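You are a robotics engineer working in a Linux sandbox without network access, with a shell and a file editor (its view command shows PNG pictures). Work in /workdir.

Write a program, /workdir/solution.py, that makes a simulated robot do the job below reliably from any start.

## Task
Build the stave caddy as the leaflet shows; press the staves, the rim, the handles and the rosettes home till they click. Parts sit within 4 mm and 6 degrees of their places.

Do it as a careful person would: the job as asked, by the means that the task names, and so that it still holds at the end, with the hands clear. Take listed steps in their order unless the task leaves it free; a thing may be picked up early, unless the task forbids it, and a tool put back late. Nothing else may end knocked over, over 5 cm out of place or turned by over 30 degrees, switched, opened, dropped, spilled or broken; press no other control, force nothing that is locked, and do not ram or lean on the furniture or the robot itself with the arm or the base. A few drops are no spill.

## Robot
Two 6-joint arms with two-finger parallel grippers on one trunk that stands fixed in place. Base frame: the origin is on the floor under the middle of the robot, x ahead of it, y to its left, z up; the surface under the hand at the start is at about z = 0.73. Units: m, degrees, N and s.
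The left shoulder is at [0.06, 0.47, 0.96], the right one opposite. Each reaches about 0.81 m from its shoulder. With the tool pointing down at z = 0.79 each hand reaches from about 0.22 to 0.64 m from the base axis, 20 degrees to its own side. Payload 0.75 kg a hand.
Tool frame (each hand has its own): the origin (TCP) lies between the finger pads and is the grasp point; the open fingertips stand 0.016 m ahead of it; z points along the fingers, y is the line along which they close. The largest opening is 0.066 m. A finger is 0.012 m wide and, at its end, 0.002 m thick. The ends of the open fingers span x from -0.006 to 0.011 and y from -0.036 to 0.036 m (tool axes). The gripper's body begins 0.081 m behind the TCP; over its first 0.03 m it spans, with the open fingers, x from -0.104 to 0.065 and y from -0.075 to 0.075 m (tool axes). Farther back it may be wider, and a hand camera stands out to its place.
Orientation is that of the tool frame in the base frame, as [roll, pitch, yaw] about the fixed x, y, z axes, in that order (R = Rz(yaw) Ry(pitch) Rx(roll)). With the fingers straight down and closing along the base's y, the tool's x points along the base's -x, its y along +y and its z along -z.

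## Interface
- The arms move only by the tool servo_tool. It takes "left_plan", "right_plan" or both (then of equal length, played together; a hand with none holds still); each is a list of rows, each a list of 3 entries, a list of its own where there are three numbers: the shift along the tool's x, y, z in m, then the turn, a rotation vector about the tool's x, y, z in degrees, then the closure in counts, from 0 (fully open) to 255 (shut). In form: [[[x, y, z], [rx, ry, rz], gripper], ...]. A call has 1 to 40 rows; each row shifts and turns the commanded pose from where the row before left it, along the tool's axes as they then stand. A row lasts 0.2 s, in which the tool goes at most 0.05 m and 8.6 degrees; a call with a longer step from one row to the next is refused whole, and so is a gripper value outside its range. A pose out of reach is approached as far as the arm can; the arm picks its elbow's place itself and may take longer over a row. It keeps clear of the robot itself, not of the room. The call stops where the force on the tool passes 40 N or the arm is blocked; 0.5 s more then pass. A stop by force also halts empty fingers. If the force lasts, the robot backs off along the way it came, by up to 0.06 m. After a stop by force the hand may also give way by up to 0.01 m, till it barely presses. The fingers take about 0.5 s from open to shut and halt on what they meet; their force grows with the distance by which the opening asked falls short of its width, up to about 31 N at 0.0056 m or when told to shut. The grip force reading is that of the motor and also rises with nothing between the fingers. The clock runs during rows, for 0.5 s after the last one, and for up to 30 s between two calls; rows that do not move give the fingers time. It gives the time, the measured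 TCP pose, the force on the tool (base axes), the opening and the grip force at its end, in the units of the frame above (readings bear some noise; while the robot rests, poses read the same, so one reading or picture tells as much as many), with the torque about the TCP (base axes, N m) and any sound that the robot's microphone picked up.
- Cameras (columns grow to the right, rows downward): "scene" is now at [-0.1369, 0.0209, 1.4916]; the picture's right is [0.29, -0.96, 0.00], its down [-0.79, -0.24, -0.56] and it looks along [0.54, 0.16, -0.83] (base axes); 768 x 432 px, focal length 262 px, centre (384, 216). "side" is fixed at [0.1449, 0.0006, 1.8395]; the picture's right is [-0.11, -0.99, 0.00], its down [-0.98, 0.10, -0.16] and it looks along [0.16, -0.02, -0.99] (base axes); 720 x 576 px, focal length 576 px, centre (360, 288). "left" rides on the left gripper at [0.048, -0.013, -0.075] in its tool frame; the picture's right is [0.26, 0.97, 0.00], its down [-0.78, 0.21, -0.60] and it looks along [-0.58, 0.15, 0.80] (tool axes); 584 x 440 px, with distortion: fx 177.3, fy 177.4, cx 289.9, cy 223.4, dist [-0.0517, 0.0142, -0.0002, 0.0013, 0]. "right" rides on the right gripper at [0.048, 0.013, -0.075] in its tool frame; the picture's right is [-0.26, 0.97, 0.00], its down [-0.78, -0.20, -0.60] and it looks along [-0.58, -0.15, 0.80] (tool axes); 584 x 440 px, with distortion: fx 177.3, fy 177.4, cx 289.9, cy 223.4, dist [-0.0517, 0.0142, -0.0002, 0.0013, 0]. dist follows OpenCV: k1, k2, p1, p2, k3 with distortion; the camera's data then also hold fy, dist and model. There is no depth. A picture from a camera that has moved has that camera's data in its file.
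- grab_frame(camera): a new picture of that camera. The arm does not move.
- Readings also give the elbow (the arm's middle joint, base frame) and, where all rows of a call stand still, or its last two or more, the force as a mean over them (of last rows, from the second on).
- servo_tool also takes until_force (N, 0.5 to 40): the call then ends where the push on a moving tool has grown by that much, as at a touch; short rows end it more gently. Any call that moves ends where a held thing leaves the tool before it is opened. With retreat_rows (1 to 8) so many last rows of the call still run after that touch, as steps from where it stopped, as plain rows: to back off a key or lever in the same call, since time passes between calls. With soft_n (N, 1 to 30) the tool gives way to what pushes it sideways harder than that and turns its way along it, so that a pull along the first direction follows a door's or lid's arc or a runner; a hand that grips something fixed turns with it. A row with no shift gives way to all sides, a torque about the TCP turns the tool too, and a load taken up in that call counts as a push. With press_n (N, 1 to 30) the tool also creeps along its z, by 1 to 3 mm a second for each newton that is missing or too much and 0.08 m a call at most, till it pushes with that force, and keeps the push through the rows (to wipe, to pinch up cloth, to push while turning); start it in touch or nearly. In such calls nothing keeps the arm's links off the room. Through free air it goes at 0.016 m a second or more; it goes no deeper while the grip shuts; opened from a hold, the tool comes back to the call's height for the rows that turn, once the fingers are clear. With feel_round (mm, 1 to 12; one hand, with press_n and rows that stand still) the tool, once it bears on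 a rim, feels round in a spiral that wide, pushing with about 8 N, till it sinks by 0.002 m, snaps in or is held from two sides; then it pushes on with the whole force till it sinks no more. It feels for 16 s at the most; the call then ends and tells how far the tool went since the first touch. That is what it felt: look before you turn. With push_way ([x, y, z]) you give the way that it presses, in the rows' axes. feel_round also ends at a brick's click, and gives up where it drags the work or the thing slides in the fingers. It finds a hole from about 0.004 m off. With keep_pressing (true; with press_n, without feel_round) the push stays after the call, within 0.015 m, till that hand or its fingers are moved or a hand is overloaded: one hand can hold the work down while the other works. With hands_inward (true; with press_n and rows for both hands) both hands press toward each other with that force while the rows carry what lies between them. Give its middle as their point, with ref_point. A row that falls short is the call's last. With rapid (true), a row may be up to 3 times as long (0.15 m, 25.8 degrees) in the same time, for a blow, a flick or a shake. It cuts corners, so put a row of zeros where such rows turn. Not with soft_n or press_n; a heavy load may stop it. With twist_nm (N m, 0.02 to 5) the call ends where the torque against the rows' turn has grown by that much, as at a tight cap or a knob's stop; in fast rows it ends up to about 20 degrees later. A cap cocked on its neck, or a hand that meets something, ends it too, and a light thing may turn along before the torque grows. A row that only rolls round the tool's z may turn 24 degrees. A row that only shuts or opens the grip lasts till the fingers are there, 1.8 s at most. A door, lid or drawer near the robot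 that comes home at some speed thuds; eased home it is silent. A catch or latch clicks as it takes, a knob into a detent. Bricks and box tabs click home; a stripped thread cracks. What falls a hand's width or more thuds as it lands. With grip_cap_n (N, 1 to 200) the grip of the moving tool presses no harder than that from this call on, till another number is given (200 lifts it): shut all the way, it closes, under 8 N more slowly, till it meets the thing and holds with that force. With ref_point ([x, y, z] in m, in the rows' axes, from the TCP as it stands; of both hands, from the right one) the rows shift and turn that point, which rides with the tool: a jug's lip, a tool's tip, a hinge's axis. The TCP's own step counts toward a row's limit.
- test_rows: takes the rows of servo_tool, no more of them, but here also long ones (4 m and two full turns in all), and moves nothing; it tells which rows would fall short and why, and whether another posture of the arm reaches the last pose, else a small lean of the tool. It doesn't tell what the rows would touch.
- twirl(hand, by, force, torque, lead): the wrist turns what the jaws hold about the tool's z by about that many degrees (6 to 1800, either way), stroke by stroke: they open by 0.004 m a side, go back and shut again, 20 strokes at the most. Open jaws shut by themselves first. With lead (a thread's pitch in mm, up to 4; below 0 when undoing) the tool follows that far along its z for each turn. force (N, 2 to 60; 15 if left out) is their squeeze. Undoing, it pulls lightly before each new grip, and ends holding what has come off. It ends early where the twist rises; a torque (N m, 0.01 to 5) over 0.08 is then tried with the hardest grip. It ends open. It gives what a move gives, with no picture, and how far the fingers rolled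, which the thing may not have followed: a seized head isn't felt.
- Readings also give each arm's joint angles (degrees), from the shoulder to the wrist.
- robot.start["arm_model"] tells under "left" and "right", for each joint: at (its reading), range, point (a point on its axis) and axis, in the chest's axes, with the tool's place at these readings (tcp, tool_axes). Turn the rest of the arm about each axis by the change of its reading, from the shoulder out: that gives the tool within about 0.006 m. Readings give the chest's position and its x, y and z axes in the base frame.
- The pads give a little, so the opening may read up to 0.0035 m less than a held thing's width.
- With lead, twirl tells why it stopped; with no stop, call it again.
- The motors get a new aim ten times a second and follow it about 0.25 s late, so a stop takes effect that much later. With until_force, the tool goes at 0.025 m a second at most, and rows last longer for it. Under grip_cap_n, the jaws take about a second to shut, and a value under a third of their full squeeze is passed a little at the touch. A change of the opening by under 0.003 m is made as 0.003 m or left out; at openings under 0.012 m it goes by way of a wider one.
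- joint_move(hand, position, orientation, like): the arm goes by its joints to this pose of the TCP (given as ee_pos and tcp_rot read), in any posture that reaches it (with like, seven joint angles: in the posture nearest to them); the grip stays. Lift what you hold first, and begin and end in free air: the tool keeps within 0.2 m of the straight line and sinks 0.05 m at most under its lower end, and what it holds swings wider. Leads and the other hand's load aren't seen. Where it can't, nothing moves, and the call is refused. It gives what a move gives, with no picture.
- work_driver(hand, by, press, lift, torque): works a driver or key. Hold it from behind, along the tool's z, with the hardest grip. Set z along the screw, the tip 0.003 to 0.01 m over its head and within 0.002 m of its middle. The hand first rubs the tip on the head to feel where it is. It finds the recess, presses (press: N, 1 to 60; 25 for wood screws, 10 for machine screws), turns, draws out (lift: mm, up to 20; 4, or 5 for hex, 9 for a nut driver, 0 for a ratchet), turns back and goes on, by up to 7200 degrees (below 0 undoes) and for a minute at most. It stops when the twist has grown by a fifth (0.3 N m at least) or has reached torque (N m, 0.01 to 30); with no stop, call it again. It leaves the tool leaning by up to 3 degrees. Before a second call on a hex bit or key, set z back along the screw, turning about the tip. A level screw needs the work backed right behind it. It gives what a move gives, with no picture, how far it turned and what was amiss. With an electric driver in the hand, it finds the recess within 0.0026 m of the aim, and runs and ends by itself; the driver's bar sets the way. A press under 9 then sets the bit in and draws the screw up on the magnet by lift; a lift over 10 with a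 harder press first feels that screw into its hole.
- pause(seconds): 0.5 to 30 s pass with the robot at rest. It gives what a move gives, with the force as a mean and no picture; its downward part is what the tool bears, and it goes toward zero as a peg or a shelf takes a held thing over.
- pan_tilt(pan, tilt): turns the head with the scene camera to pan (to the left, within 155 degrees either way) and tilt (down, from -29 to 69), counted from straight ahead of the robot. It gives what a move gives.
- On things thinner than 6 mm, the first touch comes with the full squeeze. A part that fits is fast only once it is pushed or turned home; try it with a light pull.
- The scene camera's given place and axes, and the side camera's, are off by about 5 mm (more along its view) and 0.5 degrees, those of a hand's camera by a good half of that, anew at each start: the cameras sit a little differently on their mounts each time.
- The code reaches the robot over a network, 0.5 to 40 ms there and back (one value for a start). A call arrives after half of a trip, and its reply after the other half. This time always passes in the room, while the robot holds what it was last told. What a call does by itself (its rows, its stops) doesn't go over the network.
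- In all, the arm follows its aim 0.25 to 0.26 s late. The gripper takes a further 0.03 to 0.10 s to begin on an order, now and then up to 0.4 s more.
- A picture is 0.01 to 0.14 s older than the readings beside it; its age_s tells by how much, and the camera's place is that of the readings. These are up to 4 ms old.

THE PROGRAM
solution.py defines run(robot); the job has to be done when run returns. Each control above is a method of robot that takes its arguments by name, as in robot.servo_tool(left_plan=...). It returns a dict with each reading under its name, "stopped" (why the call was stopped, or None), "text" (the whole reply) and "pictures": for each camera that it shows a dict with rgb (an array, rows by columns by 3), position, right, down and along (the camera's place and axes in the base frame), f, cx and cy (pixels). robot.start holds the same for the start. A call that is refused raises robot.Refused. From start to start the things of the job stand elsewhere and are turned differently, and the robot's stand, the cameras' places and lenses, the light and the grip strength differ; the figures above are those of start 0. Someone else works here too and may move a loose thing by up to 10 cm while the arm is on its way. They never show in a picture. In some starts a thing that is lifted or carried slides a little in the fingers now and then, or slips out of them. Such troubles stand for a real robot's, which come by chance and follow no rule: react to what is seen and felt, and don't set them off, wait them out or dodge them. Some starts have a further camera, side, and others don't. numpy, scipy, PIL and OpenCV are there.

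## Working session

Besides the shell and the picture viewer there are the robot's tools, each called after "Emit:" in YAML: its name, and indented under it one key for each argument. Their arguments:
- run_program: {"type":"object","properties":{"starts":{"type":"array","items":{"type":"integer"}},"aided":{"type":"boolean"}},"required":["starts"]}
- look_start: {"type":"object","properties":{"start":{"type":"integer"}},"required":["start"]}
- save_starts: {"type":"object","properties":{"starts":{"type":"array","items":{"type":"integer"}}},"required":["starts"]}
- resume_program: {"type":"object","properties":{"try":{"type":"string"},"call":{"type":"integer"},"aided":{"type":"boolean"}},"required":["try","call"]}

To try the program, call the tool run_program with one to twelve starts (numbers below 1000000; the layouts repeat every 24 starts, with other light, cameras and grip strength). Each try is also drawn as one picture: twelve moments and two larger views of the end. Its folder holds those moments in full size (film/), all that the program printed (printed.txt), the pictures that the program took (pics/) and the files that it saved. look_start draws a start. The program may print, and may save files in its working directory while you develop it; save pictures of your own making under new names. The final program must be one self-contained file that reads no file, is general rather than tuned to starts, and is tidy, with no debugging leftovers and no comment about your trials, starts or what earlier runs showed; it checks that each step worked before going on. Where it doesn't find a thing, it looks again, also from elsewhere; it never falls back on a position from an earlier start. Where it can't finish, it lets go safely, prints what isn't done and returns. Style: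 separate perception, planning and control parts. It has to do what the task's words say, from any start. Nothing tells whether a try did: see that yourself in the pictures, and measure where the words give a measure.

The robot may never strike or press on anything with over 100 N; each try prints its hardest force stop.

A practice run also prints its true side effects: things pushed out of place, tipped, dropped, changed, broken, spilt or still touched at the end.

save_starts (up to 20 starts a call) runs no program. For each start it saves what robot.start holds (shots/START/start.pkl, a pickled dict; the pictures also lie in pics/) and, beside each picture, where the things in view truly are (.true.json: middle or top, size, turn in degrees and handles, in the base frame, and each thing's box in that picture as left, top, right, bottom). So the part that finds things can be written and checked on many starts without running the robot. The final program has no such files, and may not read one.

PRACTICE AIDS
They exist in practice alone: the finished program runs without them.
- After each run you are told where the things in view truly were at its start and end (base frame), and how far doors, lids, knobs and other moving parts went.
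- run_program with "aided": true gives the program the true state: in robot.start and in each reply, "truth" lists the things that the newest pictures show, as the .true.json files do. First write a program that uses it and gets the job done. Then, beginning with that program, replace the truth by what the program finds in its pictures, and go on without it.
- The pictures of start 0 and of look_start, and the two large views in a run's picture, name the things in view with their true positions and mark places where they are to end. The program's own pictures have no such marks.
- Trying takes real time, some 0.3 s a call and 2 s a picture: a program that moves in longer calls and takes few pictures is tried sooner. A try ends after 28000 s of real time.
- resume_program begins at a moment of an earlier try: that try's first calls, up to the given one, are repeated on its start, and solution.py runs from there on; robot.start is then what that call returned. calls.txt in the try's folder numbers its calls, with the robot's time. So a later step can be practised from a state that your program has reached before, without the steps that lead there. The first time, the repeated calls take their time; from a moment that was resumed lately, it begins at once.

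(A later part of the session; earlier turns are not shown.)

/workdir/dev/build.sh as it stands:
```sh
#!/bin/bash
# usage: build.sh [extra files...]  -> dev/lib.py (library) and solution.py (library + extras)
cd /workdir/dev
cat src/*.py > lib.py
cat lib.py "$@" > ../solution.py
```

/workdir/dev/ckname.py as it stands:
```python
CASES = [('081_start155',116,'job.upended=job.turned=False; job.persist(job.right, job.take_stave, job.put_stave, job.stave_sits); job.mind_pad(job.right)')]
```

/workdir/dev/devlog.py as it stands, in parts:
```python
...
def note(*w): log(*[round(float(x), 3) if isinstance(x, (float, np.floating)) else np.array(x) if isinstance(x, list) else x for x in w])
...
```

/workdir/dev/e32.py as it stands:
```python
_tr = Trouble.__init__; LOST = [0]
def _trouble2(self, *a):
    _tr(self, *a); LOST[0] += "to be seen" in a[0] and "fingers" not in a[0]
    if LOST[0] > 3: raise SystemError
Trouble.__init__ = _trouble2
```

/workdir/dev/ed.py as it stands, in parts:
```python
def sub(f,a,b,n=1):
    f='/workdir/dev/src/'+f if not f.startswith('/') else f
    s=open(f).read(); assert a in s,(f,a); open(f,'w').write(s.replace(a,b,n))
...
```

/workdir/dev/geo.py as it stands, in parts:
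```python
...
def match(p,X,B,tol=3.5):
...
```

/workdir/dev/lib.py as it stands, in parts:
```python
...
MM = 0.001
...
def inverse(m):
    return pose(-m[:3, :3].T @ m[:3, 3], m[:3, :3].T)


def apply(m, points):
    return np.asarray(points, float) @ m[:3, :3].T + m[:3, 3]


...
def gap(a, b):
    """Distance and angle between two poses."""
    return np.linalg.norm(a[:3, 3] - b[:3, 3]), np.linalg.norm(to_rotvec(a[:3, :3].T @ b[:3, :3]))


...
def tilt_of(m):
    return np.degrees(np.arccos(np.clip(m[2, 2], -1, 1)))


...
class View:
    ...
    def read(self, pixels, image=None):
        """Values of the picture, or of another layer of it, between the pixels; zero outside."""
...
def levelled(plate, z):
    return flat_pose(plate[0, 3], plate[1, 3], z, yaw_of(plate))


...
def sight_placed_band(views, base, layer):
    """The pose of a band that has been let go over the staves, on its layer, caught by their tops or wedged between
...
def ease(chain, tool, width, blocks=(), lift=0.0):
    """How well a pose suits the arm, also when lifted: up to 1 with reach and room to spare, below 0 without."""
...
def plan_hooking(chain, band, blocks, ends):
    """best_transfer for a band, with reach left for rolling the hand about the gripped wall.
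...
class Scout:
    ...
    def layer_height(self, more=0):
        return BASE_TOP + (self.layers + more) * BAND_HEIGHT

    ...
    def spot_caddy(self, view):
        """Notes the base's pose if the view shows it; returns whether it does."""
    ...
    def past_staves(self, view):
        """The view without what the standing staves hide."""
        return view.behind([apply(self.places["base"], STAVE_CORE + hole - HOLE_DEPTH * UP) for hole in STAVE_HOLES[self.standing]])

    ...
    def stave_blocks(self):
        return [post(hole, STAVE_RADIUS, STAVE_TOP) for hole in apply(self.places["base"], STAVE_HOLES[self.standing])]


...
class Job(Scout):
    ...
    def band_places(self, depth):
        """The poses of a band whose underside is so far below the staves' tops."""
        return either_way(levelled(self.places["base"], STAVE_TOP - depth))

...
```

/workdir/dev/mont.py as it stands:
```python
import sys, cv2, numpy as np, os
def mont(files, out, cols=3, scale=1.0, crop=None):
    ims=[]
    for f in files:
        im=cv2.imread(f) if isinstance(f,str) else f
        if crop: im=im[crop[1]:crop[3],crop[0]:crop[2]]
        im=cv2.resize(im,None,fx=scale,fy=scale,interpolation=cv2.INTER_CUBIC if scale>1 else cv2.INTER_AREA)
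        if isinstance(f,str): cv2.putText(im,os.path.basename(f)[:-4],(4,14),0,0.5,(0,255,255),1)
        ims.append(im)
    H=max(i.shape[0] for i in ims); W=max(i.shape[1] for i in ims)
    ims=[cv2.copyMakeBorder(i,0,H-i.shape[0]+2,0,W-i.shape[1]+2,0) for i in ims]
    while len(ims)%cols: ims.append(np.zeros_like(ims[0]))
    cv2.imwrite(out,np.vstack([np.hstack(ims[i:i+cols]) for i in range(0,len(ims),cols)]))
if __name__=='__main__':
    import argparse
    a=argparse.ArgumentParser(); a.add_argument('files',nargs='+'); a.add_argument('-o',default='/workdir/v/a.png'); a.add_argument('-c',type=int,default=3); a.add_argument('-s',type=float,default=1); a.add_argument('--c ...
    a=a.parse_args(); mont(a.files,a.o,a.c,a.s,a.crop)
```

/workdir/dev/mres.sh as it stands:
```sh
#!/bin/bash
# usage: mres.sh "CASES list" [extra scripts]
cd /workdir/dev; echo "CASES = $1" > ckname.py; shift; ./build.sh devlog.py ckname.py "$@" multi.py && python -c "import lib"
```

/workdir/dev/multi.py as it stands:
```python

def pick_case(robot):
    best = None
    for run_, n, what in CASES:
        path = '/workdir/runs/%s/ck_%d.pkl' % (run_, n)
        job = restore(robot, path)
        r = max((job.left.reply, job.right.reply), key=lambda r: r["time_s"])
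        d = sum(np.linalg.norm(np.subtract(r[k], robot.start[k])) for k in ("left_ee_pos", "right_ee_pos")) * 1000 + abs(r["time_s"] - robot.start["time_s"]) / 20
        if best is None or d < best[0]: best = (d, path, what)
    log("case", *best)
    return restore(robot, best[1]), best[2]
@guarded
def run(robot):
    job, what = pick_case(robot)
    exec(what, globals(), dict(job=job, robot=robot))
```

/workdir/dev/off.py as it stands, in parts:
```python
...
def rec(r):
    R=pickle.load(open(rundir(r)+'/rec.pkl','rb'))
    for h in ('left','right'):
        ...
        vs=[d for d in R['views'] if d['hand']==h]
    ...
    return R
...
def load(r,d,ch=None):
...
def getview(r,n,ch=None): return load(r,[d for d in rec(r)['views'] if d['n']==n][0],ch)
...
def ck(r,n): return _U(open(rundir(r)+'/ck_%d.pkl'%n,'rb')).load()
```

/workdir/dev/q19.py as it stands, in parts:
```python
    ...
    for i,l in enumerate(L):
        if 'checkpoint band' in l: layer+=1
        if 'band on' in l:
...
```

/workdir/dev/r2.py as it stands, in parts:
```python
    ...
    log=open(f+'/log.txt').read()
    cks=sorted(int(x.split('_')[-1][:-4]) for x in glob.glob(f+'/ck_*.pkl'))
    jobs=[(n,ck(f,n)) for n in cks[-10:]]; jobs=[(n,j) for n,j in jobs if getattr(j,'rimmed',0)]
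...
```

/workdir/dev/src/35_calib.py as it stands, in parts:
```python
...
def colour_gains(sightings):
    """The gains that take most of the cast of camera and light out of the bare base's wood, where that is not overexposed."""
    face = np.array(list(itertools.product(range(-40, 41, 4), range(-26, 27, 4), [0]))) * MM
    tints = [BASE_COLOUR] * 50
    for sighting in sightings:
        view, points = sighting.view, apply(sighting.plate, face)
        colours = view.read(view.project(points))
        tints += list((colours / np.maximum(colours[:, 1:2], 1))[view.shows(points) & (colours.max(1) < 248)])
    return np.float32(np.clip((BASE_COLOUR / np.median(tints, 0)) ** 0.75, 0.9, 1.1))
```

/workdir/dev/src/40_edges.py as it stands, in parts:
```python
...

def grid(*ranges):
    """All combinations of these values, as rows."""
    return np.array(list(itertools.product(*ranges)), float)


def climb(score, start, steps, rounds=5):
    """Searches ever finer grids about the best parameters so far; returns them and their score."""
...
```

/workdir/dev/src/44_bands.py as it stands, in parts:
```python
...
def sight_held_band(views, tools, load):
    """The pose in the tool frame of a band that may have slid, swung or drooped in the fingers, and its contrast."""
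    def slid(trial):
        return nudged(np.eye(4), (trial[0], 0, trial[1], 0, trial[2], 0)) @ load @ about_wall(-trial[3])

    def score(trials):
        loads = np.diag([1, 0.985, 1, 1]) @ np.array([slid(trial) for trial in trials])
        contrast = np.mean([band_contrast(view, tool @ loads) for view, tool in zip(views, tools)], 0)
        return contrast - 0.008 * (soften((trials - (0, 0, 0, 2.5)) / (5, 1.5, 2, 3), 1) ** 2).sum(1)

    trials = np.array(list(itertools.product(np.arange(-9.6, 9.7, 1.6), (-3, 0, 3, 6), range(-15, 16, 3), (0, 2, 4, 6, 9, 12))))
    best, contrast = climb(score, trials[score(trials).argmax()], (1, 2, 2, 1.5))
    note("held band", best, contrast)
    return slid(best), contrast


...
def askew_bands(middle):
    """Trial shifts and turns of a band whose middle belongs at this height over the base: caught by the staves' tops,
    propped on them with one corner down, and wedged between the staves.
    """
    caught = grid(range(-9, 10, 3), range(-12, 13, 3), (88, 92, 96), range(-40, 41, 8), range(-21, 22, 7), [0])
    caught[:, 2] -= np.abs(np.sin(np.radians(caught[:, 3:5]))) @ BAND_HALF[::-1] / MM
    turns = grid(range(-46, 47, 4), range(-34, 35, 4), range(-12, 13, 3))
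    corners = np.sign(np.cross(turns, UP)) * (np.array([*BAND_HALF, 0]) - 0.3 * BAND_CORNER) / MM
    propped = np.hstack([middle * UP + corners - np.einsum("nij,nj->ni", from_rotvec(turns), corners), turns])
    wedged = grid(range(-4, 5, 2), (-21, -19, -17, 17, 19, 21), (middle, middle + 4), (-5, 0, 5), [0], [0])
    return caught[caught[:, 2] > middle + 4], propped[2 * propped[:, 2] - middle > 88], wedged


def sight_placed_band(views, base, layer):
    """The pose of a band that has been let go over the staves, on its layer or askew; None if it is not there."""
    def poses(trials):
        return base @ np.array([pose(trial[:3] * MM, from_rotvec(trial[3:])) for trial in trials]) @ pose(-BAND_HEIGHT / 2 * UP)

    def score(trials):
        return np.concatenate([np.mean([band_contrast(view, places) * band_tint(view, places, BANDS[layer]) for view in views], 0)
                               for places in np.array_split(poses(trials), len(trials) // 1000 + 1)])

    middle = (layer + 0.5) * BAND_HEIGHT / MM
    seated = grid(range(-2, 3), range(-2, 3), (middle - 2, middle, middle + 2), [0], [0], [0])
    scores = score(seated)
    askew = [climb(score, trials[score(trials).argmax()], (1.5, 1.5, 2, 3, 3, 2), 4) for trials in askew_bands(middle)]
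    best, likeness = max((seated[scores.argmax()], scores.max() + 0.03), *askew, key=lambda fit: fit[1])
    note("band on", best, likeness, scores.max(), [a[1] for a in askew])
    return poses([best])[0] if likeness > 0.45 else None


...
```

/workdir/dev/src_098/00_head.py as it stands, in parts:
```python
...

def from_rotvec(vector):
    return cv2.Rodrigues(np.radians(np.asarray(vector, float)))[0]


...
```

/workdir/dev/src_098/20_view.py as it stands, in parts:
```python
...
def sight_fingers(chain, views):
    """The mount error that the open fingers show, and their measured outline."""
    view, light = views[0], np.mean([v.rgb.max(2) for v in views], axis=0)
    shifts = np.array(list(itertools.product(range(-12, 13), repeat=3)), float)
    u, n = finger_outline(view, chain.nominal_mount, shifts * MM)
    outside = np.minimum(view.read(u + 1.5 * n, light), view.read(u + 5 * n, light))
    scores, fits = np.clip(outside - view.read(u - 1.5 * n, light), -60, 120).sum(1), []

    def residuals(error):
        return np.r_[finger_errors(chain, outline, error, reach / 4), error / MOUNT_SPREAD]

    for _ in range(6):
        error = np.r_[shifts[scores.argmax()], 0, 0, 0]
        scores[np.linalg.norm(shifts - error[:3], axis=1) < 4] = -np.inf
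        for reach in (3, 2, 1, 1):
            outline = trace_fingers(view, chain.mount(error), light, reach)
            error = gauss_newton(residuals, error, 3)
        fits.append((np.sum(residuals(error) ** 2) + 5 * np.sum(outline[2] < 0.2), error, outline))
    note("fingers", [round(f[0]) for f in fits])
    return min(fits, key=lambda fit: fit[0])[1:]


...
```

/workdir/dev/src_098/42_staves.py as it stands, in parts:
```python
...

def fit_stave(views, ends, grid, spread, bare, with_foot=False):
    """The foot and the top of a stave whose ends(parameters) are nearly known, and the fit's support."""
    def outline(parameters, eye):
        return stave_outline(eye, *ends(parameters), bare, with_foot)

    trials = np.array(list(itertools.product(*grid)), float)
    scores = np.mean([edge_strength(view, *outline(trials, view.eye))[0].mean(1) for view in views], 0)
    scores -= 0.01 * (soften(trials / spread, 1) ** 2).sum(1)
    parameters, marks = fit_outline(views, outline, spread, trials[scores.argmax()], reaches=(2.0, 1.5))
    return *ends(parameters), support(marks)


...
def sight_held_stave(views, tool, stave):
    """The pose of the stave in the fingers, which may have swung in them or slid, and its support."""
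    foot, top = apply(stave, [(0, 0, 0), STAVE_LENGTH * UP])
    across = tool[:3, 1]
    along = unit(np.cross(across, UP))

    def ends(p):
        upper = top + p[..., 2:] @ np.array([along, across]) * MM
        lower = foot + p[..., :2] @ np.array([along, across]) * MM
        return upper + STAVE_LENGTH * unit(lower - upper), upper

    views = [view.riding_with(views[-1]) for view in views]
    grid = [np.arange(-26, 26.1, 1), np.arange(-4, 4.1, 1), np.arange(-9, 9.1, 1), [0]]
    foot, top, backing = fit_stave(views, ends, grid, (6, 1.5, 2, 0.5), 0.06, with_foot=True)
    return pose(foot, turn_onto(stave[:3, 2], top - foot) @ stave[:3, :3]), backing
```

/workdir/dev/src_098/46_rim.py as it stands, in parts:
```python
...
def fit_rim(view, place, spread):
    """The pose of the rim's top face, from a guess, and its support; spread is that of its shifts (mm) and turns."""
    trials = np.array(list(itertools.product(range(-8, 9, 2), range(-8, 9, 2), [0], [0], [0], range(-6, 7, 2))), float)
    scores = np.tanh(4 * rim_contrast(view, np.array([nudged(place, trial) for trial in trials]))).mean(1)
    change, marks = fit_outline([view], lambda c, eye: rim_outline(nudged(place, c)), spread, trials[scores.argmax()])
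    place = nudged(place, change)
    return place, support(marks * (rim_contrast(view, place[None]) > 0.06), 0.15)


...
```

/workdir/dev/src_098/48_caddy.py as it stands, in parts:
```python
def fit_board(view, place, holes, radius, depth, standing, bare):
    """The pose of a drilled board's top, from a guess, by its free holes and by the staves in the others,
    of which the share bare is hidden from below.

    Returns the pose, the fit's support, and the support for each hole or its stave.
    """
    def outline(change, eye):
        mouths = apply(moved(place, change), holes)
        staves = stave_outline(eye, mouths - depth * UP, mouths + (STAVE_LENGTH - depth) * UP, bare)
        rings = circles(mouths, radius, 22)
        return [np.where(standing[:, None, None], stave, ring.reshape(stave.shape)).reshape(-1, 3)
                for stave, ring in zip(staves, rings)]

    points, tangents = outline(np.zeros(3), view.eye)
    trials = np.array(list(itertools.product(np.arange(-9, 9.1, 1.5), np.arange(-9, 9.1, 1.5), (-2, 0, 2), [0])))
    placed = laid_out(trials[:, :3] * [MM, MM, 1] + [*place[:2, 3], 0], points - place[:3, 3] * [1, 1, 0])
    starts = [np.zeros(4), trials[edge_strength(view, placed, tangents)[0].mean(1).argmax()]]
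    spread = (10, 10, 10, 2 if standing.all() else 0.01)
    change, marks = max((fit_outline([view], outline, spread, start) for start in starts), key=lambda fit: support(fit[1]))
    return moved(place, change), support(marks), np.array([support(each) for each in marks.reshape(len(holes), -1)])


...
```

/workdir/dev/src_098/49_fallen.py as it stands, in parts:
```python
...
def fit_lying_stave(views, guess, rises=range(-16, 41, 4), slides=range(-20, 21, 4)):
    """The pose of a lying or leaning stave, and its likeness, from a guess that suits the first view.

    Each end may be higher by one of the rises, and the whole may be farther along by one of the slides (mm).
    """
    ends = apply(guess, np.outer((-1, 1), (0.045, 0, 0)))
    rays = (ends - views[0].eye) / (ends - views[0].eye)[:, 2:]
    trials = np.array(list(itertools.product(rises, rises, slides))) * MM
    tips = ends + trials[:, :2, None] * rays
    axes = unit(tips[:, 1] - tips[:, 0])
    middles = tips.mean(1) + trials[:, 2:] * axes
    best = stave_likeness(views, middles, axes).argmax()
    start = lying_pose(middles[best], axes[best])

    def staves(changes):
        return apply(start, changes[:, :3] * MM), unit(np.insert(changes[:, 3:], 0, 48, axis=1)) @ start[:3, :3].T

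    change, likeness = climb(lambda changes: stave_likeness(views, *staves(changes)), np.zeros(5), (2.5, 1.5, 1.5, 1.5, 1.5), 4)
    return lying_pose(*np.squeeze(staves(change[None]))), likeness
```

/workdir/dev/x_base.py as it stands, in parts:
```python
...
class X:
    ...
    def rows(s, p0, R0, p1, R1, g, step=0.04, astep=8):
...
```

```bash
cd /workdir/dev; sed -n 48,58p src/42_staves.py; cat > /tmp/e.py <<'E'
from ed import *
sub('44_bands.py','''np.einsum("nij,nj->ni", from_rotvec(turns), corners), turns])''','''[from_rotvec(turn) @ corner for turn, corner in zip(turns, corners)], turns])''')
sub('44_bands.py','np.array(list(itertools.product(np.arange(-9.6, 9.7, 1.6), (-3, 0, 3, 6), range(-15, 16, 3), (0, 2, 4, 6, 9, 12))))','grid(np.arange(-9.6, 9.7, 1.6), (-3, 0, 3, 6), range(-15, 16, 3), (0, 2, 4, 6, 9, 12))')
sub('42_staves.py','ends, grid, spread','ends, ranges, spread')
sub('42_staves.py','np.array(list(itertools.product(*grid)), float)','grid(*ranges)')
sub('42_staves.py','    grid = [np','    ranges = [np')
sub('42_staves.py','ends, grid, (6','ends, ranges, (6')
sub('20_view.py','np.array(list(itertools.product(range(-12, 13), repeat=3)), float)','grid(*[range(-12, 13)] * 3)')
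sub('35_calib.py','np.array(list(itertools.product(range(-40, 41, 4), range(-26, 27, 4), [0])))','grid(range(-40, 41, 4), range(-26, 27, 4), [0])')
sub('46_rim.py','np.array(list(itertools.product(range(-8, 9, 2), range(-8, 9, 2), [0], [0], [0], range(-6, 7, 2))), float)','grid(range(-8, 9, 2), range(-8, 9, 2), [0], [0], [0], range(-6, 7, 2))')
sub('48_caddy.py','np.array(list(itertools.product(np.arange(-9, 9.1, 1.5), np.arange(-9, 9.1, 1.5), (-2, 0, 2), [0])))','grid(np.arange(-9, 9.1, 1.5), np.arange(-9, 9.1, 1.5), (-2, 0, 2), [0])')
sub('49_fallen.py','np.array(list(itertools.product(rises, rises, slides)))','grid(rises, rises, slides)')
sub('40_edges.py','''def grid(*ranges):
    """All combinations of these values, as rows."""
    return np.array(list(itertools.product(*ranges)), float)


''','')
sub('00_head.py','''def from_rotvec''','''def grid(*ranges):
    """All combinations of these values, as rows."""
    return np.array(list(itertools.product(*ranges)), float)


def from_rotvec''')
E
./py /tmp/e.py; grep -n "\bgrid\b" src/*.py | cut -c1-170; ./build.sh devlog.py e32.py e30.py; cp tidy_097.py ../solution.py; ls -la /tmp/bs.pkl; python -c "
import pickle,collections;D=pickle.load(open('/tmp/bs.pkl','rb'));print(collections.Counter(d[5] for d in D))"; sed -n 1,60p src/00_head.py
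```

```text
def fit_stave(views, ends, grid, spread, bare, with_foot=False):
    """The foot and the top of a stave whose ends(parameters) are nearly known, and the fit's support."""
    def outline(parameters, eye):
        return stave_outline(eye, *ends(parameters), bare, with_foot)

    trials = np.array(list(itertools.product(*grid)), float)
    scores = np.mean([edge_strength(view, *outline(trials, view.eye))[0].mean(1) for view in views], 0)
    scores -= 0.01 * (soften(trials / spread, 1) ** 2).sum(1)
    parameters, marks = fit_outline(views, outline, spread, trials[scores.argmax()], reaches=(2.0, 1.5))
    return *ends(parameters), support(marks)

src/00_head.py:41:def grid(*ranges):
src/20_view.py:171:    shifts = grid(*[range(-12, 13)] * 3)
src/35_calib.py:44:    face = grid(range(-40, 41, 4), range(-26, 27, 4), [0]) * MM
src/40_edges.py:56:        trials = best + grid(*[reach] * len(best)) * steps
src/40_edges.py:71:    """A grid on a level plane, for looking at the table from straight above."""
src/42_staves.py:53:    trials = grid(*ranges)
src/44_bands.py:115:    trials = grid(np.arange(-9.6, 9.7, 1.6), (-3, 0, 3, 6), range(-15, 16, 3), (0, 2, 4, 6, 9, 12))
src/44_bands.py:137:    caught = grid(range(-9, 10, 3), range(-12, 13, 3), (88, 92, 96), range(-40, 41, 8), range(-21, 22, 7), [0])
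src/44_bands.py:139:    turns = grid(range(-46, 47, 4), range(-34, 35, 4), range(-12, 13, 3))
src/44_bands.py:142:    wedged = grid(range(-4, 5, 2), (-21, -19, -17, 17, 19, 21), (middle, middle + 4), (-5, 0, 5), [0], [0])
src/44_bands.py:156:    seated = grid(range(-2, 3), range(-2, 3), (middle - 2, middle, middle + 2), [0], [0], [0])
src/46_rim.py:30:    trials = grid(range(-8, 9, 2), range(-8, 9, 2), [0], [0], [0], range(-6, 7, 2))
src/48_caddy.py:17:    trials = grid(np.arange(-9, 9.1, 1.5), np.arange(-9, 9.1, 1.5), (-2, 0, 2), [0])
src/49_fallen.py:91:    trials = grid(rises, rises, slides) * MM
-rw-r--r-- 1 agent agent 72671 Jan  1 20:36 /tmp/bs.pkl
Counter({'good': 87, 'absent': 50, 'hung': 18})
"""Builds the stave caddy: pad, ten staves, four bands, rim, two handles and two rosettes.

Sections: geometry, kit and robot data, perception, control, planning, the job.
Lengths are in metres, angles in degrees, poses are 4 x 4 matrices in the base frame.
"""
import contextlib
import copy
import functools
import itertools

import cv2
import numpy as np
from scipy import ndimage
from scipy.spatial.transform import Rotation

MM = 0.001
UP = np.array([0.0, 0.0, 1.0])


def note(*words):
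    pass


class Trouble(Exception):
    """A step has not worked out."""


# ======================================================================================
# Geometry
# ======================================================================================

def spin(axis, angle):
    """Rotation matrix about the x (0), y (1) or z (2) axis."""
    c, s = np.cos(np.radians(angle)), np.sin(np.radians(angle))
    i, j = (axis + 1) % 3, (axis + 2) % 3
    m = np.eye(3)
    m[i, i], m[i, j], m[j, i], m[j, j] = c, -s, s, c
    return m


def grid(*ranges):
    """All combinations of these values, as rows."""
    return np.array(list(itertools.product(*ranges)), float)


def from_rotvec(vector):
    return cv2.Rodrigues(np.radians(np.asarray(vector, float)))[0]


def to_rotvec(matrix):
    return Rotation.from_matrix(matrix).as_rotvec(degrees=True)


def turn_onto(a, b):
    """The shortest rotation that takes one direction to another."""
    axis = np.cross(a, b)
    return from_rotvec(unit(axis) * np.degrees(np.arctan2(np.linalg.norm(axis), np.dot(a, b))))


def pose(position=(0, 0, 0), rotation=np.eye(3)):
```

```bash
cd /workdir/dev; cat > /tmp/c2.py <<'E'
from off import *
import lib
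r='098_start332'
lib.note=lambda *w: print(*w)
for ns in ((496,498),(567,569),(709,711)):
    job=ck(r,ns[1]); base=job.places['base']
    views=[job.past_staves(getview(r,n)) for n in ns]
    for v in views: v.rgb=np.minimum(v.rgb*job.left.gains,255)
    for k in (1,2):
        t=time.time(); b=sight_placed_band(views[:k],base,1); print(time.time()-t)
    ends = job.band_places(0.012), job.stave_blocks(), 0.05
    _,grip,band,_=plan_hooking(job.left.chain,b,job.stave_blocks(),ends)
    print(grip[:3,3]/MM,180-tilt_of(grip),180-tilt_of(band@grip),apply(inverse(base),(band@grip)[:3,3])/MM,ease(job.left.chain,band@grip,0.022,job.stave_blocks()))
print([len(t) for t in askew_bands(9)],[len(t) for t in askew_bands(63)])
E
./py /tmp/c2.py; sed -n 180,200p src/60_plan.py; (time ./py /tmp/bs3.py) > /tmp/bs3.out 2>&1 &
```

```text
band on [ -3.88 -20.79  70.82  37.56 -16.97  -8.69] 0.6367277848093134 0.29725504627353266 [np.float64(0.38805594654575887), np.float64(0.6367277848093134), np.float64(0.337052409184438)]
4.505584001541138
band on [ -6.09 -20.05  70.78  37.37 -19.47  -7.71] 0.6230480412878434 0.23840086067470725 [np.float64(0.4534584633766131), np.float64(0.6230480412878434), np.float64(0.3010771515998125)]
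6.87699031829834
[-21.34  48.    15.86] 7.999999999999972 45.771487476831254 [-27.69  18.74  99.68] 0.3913534342115449
band on [ -5.07 -20.28  69.38  36.34 -18.    -7.69] 0.6331612024551783 0.1616195060215443 [np.float64(0.37625124592426396), np.float64(0.6331612024551783), np.float64(0.28991872511756706)]
4.245298147201538
band on [ -5.58 -20.28  70.1   37.37 -18.44  -8.69] 0.6220415321884641 0.1799427368901618 [np.float64(0.4423689350400353), np.float64(0.6220415321884641), np.float64(0.29589365604071616)]
6.716644763946533
[-21.34  48.    15.86] 7.999999999999972 45.09301413502823 [-26.15  18.62  99.6 ] 0.280662590749553
band on [ -5.9  -19.76  71.12  36.97 -20.1   -7.31] 0.6288319896520671 0.31897241477646043 [np.float64(0.4725814880256475), np.float64(0.6288319896520671), np.float64(0.3462716029307306)]
3.475330114364624
band on [ -5.38 -20.28  70.14  36.53 -19.07  -7.71] 0.6245447908677477 0.2526411059224487 [np.float64(0.42984456695081), np.float64(0.6245447908677477), np.float64(0.30101750942402133)]
6.489633560180664
[-21.34  48.    15.86] 7.999999999999972 44.86477721152772 [-26.75  18.92  98.66] 0.43725691331979677
[14553, 1456, 180] [4725, 3660, 180]


def band_grips(shifts):
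    """Grips of a band's long wall that come between two staves and have its nearer end under the camera."""
    return [(grip_at(np.array([x + shift, 48, -1]) * MM, hand_down(yaw, lean), lowest_corner(lean) * [0.5, 0, 1]), abs(lean) / 100)
            for x, yaw in ((-18, 0), (18, 180)) for shift in shifts for lean in range(-32, 41, 8)]


def plan_hooking(chain, band, blocks, ends):
    """best_transfer for a band, with reach left for rolling the hand about the gripped wall.

    A tilted band is taken by its higher long wall, and rather towards its lower end.
    """
    def plan(place):
        grips = [(grip, price - min(chain.margin(place @ about_wall(12) @ grip), 0) / 10 + 80 * place[2, 0] * grip[0, 3])
                 for grip, price in band_grips((0, -4, 4) if tilt_of(band) > 4 else [0])]
        return best_transfer(chain, grips, 0.022, ([place], blocks, 0.1), ends)

    return max((plan(place) for place in either_way(band) if place[2, 1] > -0.15), key=lambda found: found[0])
```

```bash
cd /workdir/dev; ./mres.sh "[('098_start332',498,'job.band_sits(job.left); job.colour=BANDS[job.layers]; job.persist(job.left, job.take_band, job.put_band, job.band_sits)')]" e32.py; tail -3 ../solution.py
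```

```text
def run(robot):
    job, what = pick_case(robot)
    exec(what, globals(), dict(job=job, robot=robot))
```

Emit:
resume_program:
  try: "098_start332"
  call: 498
  aided: true

```text
start 332: the program ran to its end; ended at 981 s after 28 calls; force stops 0; side effects: none; picture: runs/099_start332/film.png
truly, at the start (base frame, m): drilled caddy base middle [0.425, -0.079, 0.739], turned 14.0 degrees; lining pad middle [0.33, -0.513, 0.745], turned 177.0 degrees; plaited band middle [0.529, 0.128, 0.747], turned -91.0 degrees; plaited band middle [0.362, 0.285, 0.747], turned 157.0 degrees; plaited band middle [0.558, 0.271, 0.747], turned 173.0 degrees; plaited band middle [0.369, 0.13, 0.747], turned -91.0 degrees; wooden stave middle [0.514, -0.26, 0.786], turned -87.0 degrees; wooden stave middle [0.517, -0.31, 0.786], turned -87.0 degrees; wooden stave middle [0.52, -0.36, 0.786], turned -87.0 degrees; wooden stave middle [0.523, -0.41, 0.786], turned -87.0 degrees; wooden stave middle [0.525, -0.46, 0.786], turned -87.0 degrees; wooden stave middle [0.559, -0.258, 0.786], turned -87.0 degrees; wooden stave middle [0.562, -0.308, 0.786], turned -87.0 degrees; wooden stave middle [0.565, -0.358, 0.786], turned -87.0 degrees; wooden stave middle [0.568, -0.408, 0.786], turned -87.0 degrees; wooden stave middle [0.57, -0.458, 0.786], turned -87.0 degrees
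truly, at the end (base frame, m): drilled caddy base middle [0.303, -0.026, 0.739], turned -11.0 degrees; lining pad middle [0.304, -0.027, 0.755], turned 169.0 degrees; plaited band middle [0.304, -0.026, 0.757], turned 169.0 degrees; plaited band middle [0.302, -0.026, 0.775], turned -11.0 degrees; plaited band middle [0.559, 0.272, 0.747], turned 172.0 degrees; plaited band middle [0.369, 0.132, 0.747], turned -91.0 degrees; wooden stave middle [0.346, 0.004, 0.784], turned -47.0 degrees; wooden stave middle [0.31, 0.011, 0.784], turned -41.0 degrees; wooden stave middle [0.359, -0.019, 0.784], turned -20.0 degrees; wooden stave middle [0.275, 0.018, 0.784], turned -39.0 degrees; wooden stave middle [0.253, 0.002, 0.784], turned -16.0 degrees; wooden stave middle [0.352, -0.054, 0.784], turned -49.0 degrees; wooden stave middle [0.331, -0.07, 0.784], turned -52.0 degrees; wooden stave middle [0.246, -0.033, 0.784], turned -46.0 degrees; wooden stave middle [0.296, -0.063, 0.784], turned -40.0 degrees; wooden stave middle [0.26, -0.056, 0.784], turned -9.0 degrees
```

```bash
cd /workdir/dev; cut -c1-200 ../runs/099_start332/log.txt; cat /tmp/bs3.out | cut -c1-260
```

```text
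[498] case 0.6105041018246568 /workdir/runs/098_start332/ck_498.pkl job.band_sits(job.left); job.colour=BANDS[job.layers]; job.persist(job.left, job.take_band, job.put_band, job.band_sits)
[500] caddy [ 0.18 -0.11 -0.55] 0.107 [0.79]
[500] band on [ -3.66 -20.79  71.12  38.   -18.    -8.42] 0.621 0.262 [0.44 0.62 0.32]
[502] caddy [-0.1   0.24 -0.2 ] -0.083 [0.77]
[502] band on [ -4.53 -20.14  70.7   36.97 -18.    -8.29] 0.629 0.285 [0.44 0.63 0.32]
[502] free [0.24 0.61] [-21.34  48.    15.86] 8.0 0.303
[508] reached [ 1.01 -0.32 -0.79]
[509] band reached [ 0.17 -0.22  0.63]
[510] band play 0.008 0.007
[511] rolled 0.008
[515] held band [1.09 2.52 1.21 2.  ] 0.614
[515] caddy [ 0.3   0.66 -0.64] -0.076 [0.88]
[517] held band [1.09 1.83 0.89 2.51] 0.614
[517] caddy [ 0.1   0.08 -0.73] -0.028 [0.83]
[519] checkpoint low
[520] stage [-4.76 -3.22  2.  ]
[520] checkpoint low
[521] stage [-2.35 -0.67 -1.34]
[521] checkpoint low
[522] stage [ -0.81  -1.48 -12.79]
[522] checkpoint low
[526] caddy [-0.56 -1.42 -0.31] 0.026 [0.83]
[526] band on [ 1.  0. 27.  0.  0.  0.] 0.609 0.579 [0.38 0.37 0.33]
multiprocessing.pool.RemoteTraceback: 
"""
Traceback (most recent call last):
  File "/tmp/bs3.py", line 6, in job
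    v=getview(d,n)
  File "/workdir/dev/off.py", line 24, in getview
    def getview(r,n,ch=None): return load(r,[d for d in rec(r)['views'] if d['n']==n][0],ch)
                                     ~~~~^^^^^^^^^^^^^^^^^^^^^^^^^^^^^^^^^^^^^^^^^^^^^^^^^^^
  File "/workdir/dev/off.py", line 20, in load
    rgb=cv2.imread(d['file'])[...,::-1]
                   ~^^^^^^^^
KeyError: 'file'
"""

The above exception was the direct cause of the following exception:

Traceback (most recent call last):
  File "/tmp/bs3.py", line 13, in <module>
    with Pool(2) as p: Rs=p.map(job,D)
                          ~~~~~^^^^^^^
KeyError: 'file'

real	0m1.134s
user	0m1.381s
sys	0m0.204s
```

```bash
cd /workdir/dev; cat /tmp/bs.py 2>/dev/null | head -50; for d in ../runs/*; do n=$(ls $d/pics 2>/dev/null | wc -l); [ $n -gt 20 ] && echo $(basename $d | cut -c1-3); done | uniq -c | tr '\n' ' '; df -h /workdir | tail -1; grep -n "def seek_caddy" -B22 -A22 src/70_job.py
```

```text
from off import *
import re
D=[]
for d in sorted(glob.glob('/workdir/runs/04[0-9]_*')+glob.glob('/workdir/runs/050_*')):
    if not os.path.exists(d+'/rec.pkl'): continue
    for l in open(d+'/log.txt'):
        m=re.match(r'\[(\d+)\] band on \[(.*)\]',l)
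        if not m: continue
        n=int(m.group(1)); layers=len(m.group(2).split())-1
        R=rec(d); vs=[x for x in R['views'] if x['hand']=='left' and x['n']<=n]
        if not vs or not vs[-1].get('truth') or 'file' not in vs[-1]: continue
        x=vs[-1]; v=load(d,x); b=things('base',x['truth'])
        if not b: continue
        b=b[0]; g=flat_pose(*b['centre'][:2],BASE_TOP,b['yaw'])
        base,backing,_=fit_caddy(v,g,np.ones(10,bool),layers)
        on=[t for t in things('band',x['truth']) if np.linalg.norm(np.subtract(t['centre'][:2],b['centre'][:2]))<0.04]
        top=max(on,key=lambda t:t['centre'][2]) if len(on)>layers else None
        kind='absent' if top is None else 'good' if top['tilt']<4 and top['centre'][2]<BASE_TOP+(layers+1)*BAND_HEIGHT else 'hung'
        D.append((d,x['n'],layers,levelled(base,BASE_TOP),backing,kind,top,b))
pickle.dump(D,open('/tmp/bs.pkl','wb'))
import collections; print(collections.Counter((x[5],x[2]) for x in D)); print(sorted(round(x[4],2) for x in D)[:12]); print([x[6] for x in D if x[5]=='hung'][0])
     12 079      12 080      12 081      12 087       1 088       1 091       1 092       1 094       7 095      12 096      12 097      12 098 /dev/vda        252G   12G   70G  14% /
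152-        if sighting:
153-            yield sighting.plate
154-
155-    def spot_caddy(self, view):
156-        """Notes the base's pose if the view shows it; returns whether it does."""
157-        known, fits = self.places["base"], []
158-        for guess in self.caddy_guesses(view):
159-            guess = turned_like(levelled(guess, BASE_TOP), known)
160-            if self.rimmed:
161-                rim = levelled(guess, STAVE_TOP)
162-                hidden = view.behind([apply(rim, body) for body in self.on_rim])
163-                fits.append(fit_rim(hidden, rim, (5, 5, 1.5, 0.3, 0.3, 3)))
164-            else:
165-                fits.append(fit_caddy(view, guess, self.standing, self.layers)[:2])
166-            if fits[-1][1] > 0.72:
167-                break
168-        place, backing = max(fits, key=lambda fit: fit[1])
169-        note("caddy", (place - known)[:3, 3] / MM, wrap(yaw_of(place) - yaw_of(known)), [f[1] for f in fits])
170-        if backing > 0.53:
171-            self.places["base"] = levelled(place, BASE_TOP)
172-        return backing > 0.53
173-
174:    def seek_caddy(self, arm):
175-        """Finds the base where it was, or else near by; returns the view that shows it."""
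176-        middle = self.places["base"][:3, 3] + 0.06 * self.rimmed * UP
177-        for view, _ in self.near(arm, middle, MIDDLE_SPOTS):
178-            if self.spot_caddy(view):
179-                return view
180-        raise Trouble("the base is not to be seen")
181-
182-    def seek_pad(self):
183-        """Finds the pad in two views that agree, and notes the rosettes that they show."""
184-        arm = self.right
185-        start = self.places["pad"] if "pad" in self.places else self.places["rack"] @ flat_pose(-0.2, -0.09, 0, 0)
186-        for view, spot in self.near(arm, start[:3, 3], RIGHT_SPOTS + MIDDLE_SPOTS):
187-            for pad in find_pads(view, spot, 0.25, TRAY, ANY_LEVEL):
188-                second = self.look_at(arm, pad[:3, 3], 0.19, -25)
189-                for again in find_pads(second, pad[:2, 3], 0.1, pad[2, 3], ANY_LEVEL) if second else []:
190-                    if apart(again, pad) < 0.012:
191-                        self.places["pad"] = fit_pad([view, second], again, ANY_LEVEL)[0]
192-                        self.note_rosettes(view)
193-                        return self.places["pad"]
194-        raise Trouble("the pad is not to be seen")
195-
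196-    def past_staves(self, view):
```

```bash
cd /workdir/dev; cat > /tmp/bs4.py <<'E'
from off import *
import lib,re,random
D=[]
for d in sorted(glob.glob('/workdir/runs/079_*')+glob.glob('/workdir/runs/08[17]_*')+glob.glob('/workdir/runs/09[68]_*')):
    if not os.path.exists(d+'/rec.pkl'): continue
    L=open(d+'/log.txt').read().split('\n')
    for a,l in zip(L,L[1:]):
        m=re.match(r'\[(\d+)\] TRUTH (True|False) (True|False)',l)
        if not m or 'band on' not in a: continue
        n=int(m.group(1)); hung=('[%d] checkpoint hung'%n) in L
        layers=sum(1 for x in L if 'checkpoint band' in x and int(x[1:x.index(']')])<n)
        D.append((d,n,layers,'good' if m.group(3)=='True' else 'hung' if hung else 'absent',a))
random.seed(0)
good=[x for x in D if x[3]=='good']; good.sort(key=lambda x: float(x[4].split(']')[2].split()[0]))
D=[x for x in D if x[3]!='good']+good[:45]+random.sample(good[45:],15)
def one(x):
    d,n,layers,kind,a=x
    c=max(k for k in (int(f.split('_')[-1][:-4]) for f in glob.glob(d+'/ck_*.pkl')) if k<=n)
    job=ck(d,c); job.layers=layers; job.rimmed=False
    v=getview(d,n); v.rgb=np.minimum(v.rgb*np.float32(getattr(job.left,'gains',1)**0.75),255)
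    out=[]; lib.note=lambda *w: out.append(w)
    job.spot_caddy(v); v=job.past_staves(v)
    band=sight_placed_band([v],job.places['base'],layers)
    r='absent' if band is None else 'good' if tilt_of(band)<4 and gap(band, levelled(job.places["base"], job.layer_height()))[0] < 9 * MM else 'hung'
    return kind,r,os.path.basename(d),n,layers,out[-1][1],round(out[-1][2],2),round(out[-1][3],2),np.array(out[-1][4]),a
print(len(D),flush=True)
from multiprocessing import Pool
with Pool(2) as p: Rs=p.map(one,D)
for r in Rs:
    if r[0]!=r[1] or r[0]=='hung': print(*r)
for k in ('good','hung','absent'): print(k,np.sort([r[6] for r in Rs if r[0]==k]))
print(np.sort([r[7]+0.03-r[8].max() for r in Rs if r[0]=='good'])[:10])
E
time ./py /tmp/bs4.py
```

```text
121
hung hung 087_start259 651 2 [ -1.19 -14.55  69.95  22.57  -5.03  -2.  ] 0.64 0.13 [0.64 0.61 0.44] [651] band on [  0.23 -15.8   70.78  25.03  -2.54] 0.637 0.107 [0.64 0.44]
hung hung 098_start332 498 1 [ -5.16 -20.05  69.38  36.34 -18.    -8.  ] 0.64 0.18 [0.38 0.64 0.28] [498] band on [ -8.78  -9.73  55.71  26.1  -12.07] 0.367 0.238 [0.37 0.3 ]
hung hung 098_start332 569 1 [ -5.04 -20.14  69.54  37.56 -18.    -8.69] 0.62 0.2 [0.41 0.62 0.32] [569] band on [ 11.55 -12.    62.56 -32.     2.1 ] 0.37 0.18 [0.37 0.26]
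hung hung 098_start332 640 1 [ -4.11 -20.05  71.54  36.97 -18.63  -8.  ] 0.63 0.26 [0.38 0.63 0.33] [640] band on [  9.45 -12.    62.47 -33.93   4.9 ] 0.374 0.26 [0.37 0.32]
hung hung 098_start332 711 1 [ -5.38 -20.34  70.1   37.1  -18.44  -7.31] 0.62 0.18 [0.39 0.62 0.28] [711] band on [ -7.95 -15.29  50.7   32.   -11.  ] 0.398 0.249 [0.4 0.3]
good [0.48 0.48 0.48 0.5  0.51 0.51 0.51 0.51 0.53 0.54 0.54 0.55 0.55 0.55 0.56 0.56 0.56 0.56 0.56 0.56 0.56 0.57 0.57 0.57 0.57 0.58 0.58 0.58 0.58 0.58 0.58 0.58 0.59 0.59 0.59 0.59 0.61 0.61 0.61 0.61 0.61 0.62 0.62
 0.62 0.63 0.64 0.65 0.67 0.7  0.71 0.72 0.72 0.73 0.74 0.75 0.75 0.78 0.78 0.79 0.79]
hung [0.62 0.62 0.63 0.64 0.64]
absent [0.08 0.1  0.1  0.1  0.1  0.11 0.11 0.11 0.11 0.11 0.11 0.11 0.11 0.12 0.12 0.13 0.14 0.14 0.14 0.16 0.16 0.16 0.16 0.16 0.16 0.17 0.17 0.19 0.21 0.21 0.25 0.26 0.28 0.31 0.31 0.33 0.33 0.33 0.33 0.34 0.35 0.35 0.35
 0.35 0.36 0.36 0.36 0.37 0.37 0.37 0.38 0.4  0.4  0.4  0.42 0.45]
[0.03 0.04 0.05 0.06 0.06 0.07 0.07 0.08 0.08 0.09]
real	4m24.591s
user	7m19.882s
sys	0m59.489s
```

```bash
cd /workdir/dev; cat > /tmp/e.py <<'E'
from ed import *
sub('44_bands.py','scores.max() + 0.03)','scores.max() + 0.05)')
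sub('44_bands.py','likeness > 0.45 else','likeness > 0.47 else')
E
./py /tmp/e.py; ./build.sh devlog.py e32.py e30.py; python final.py; cp ../solution.py tidy_100.py; cp -r src src_100; awk 'length>140' ../solution.py | wc -l; wc -l ../solution.py; grep -c "note(\|checkpoint\|# dev" ../solution.py; cd ..; python -c "import solution"
```

```text
undefined: []
unused global _
3222 lines
0
3222 ../solution.py
0
```

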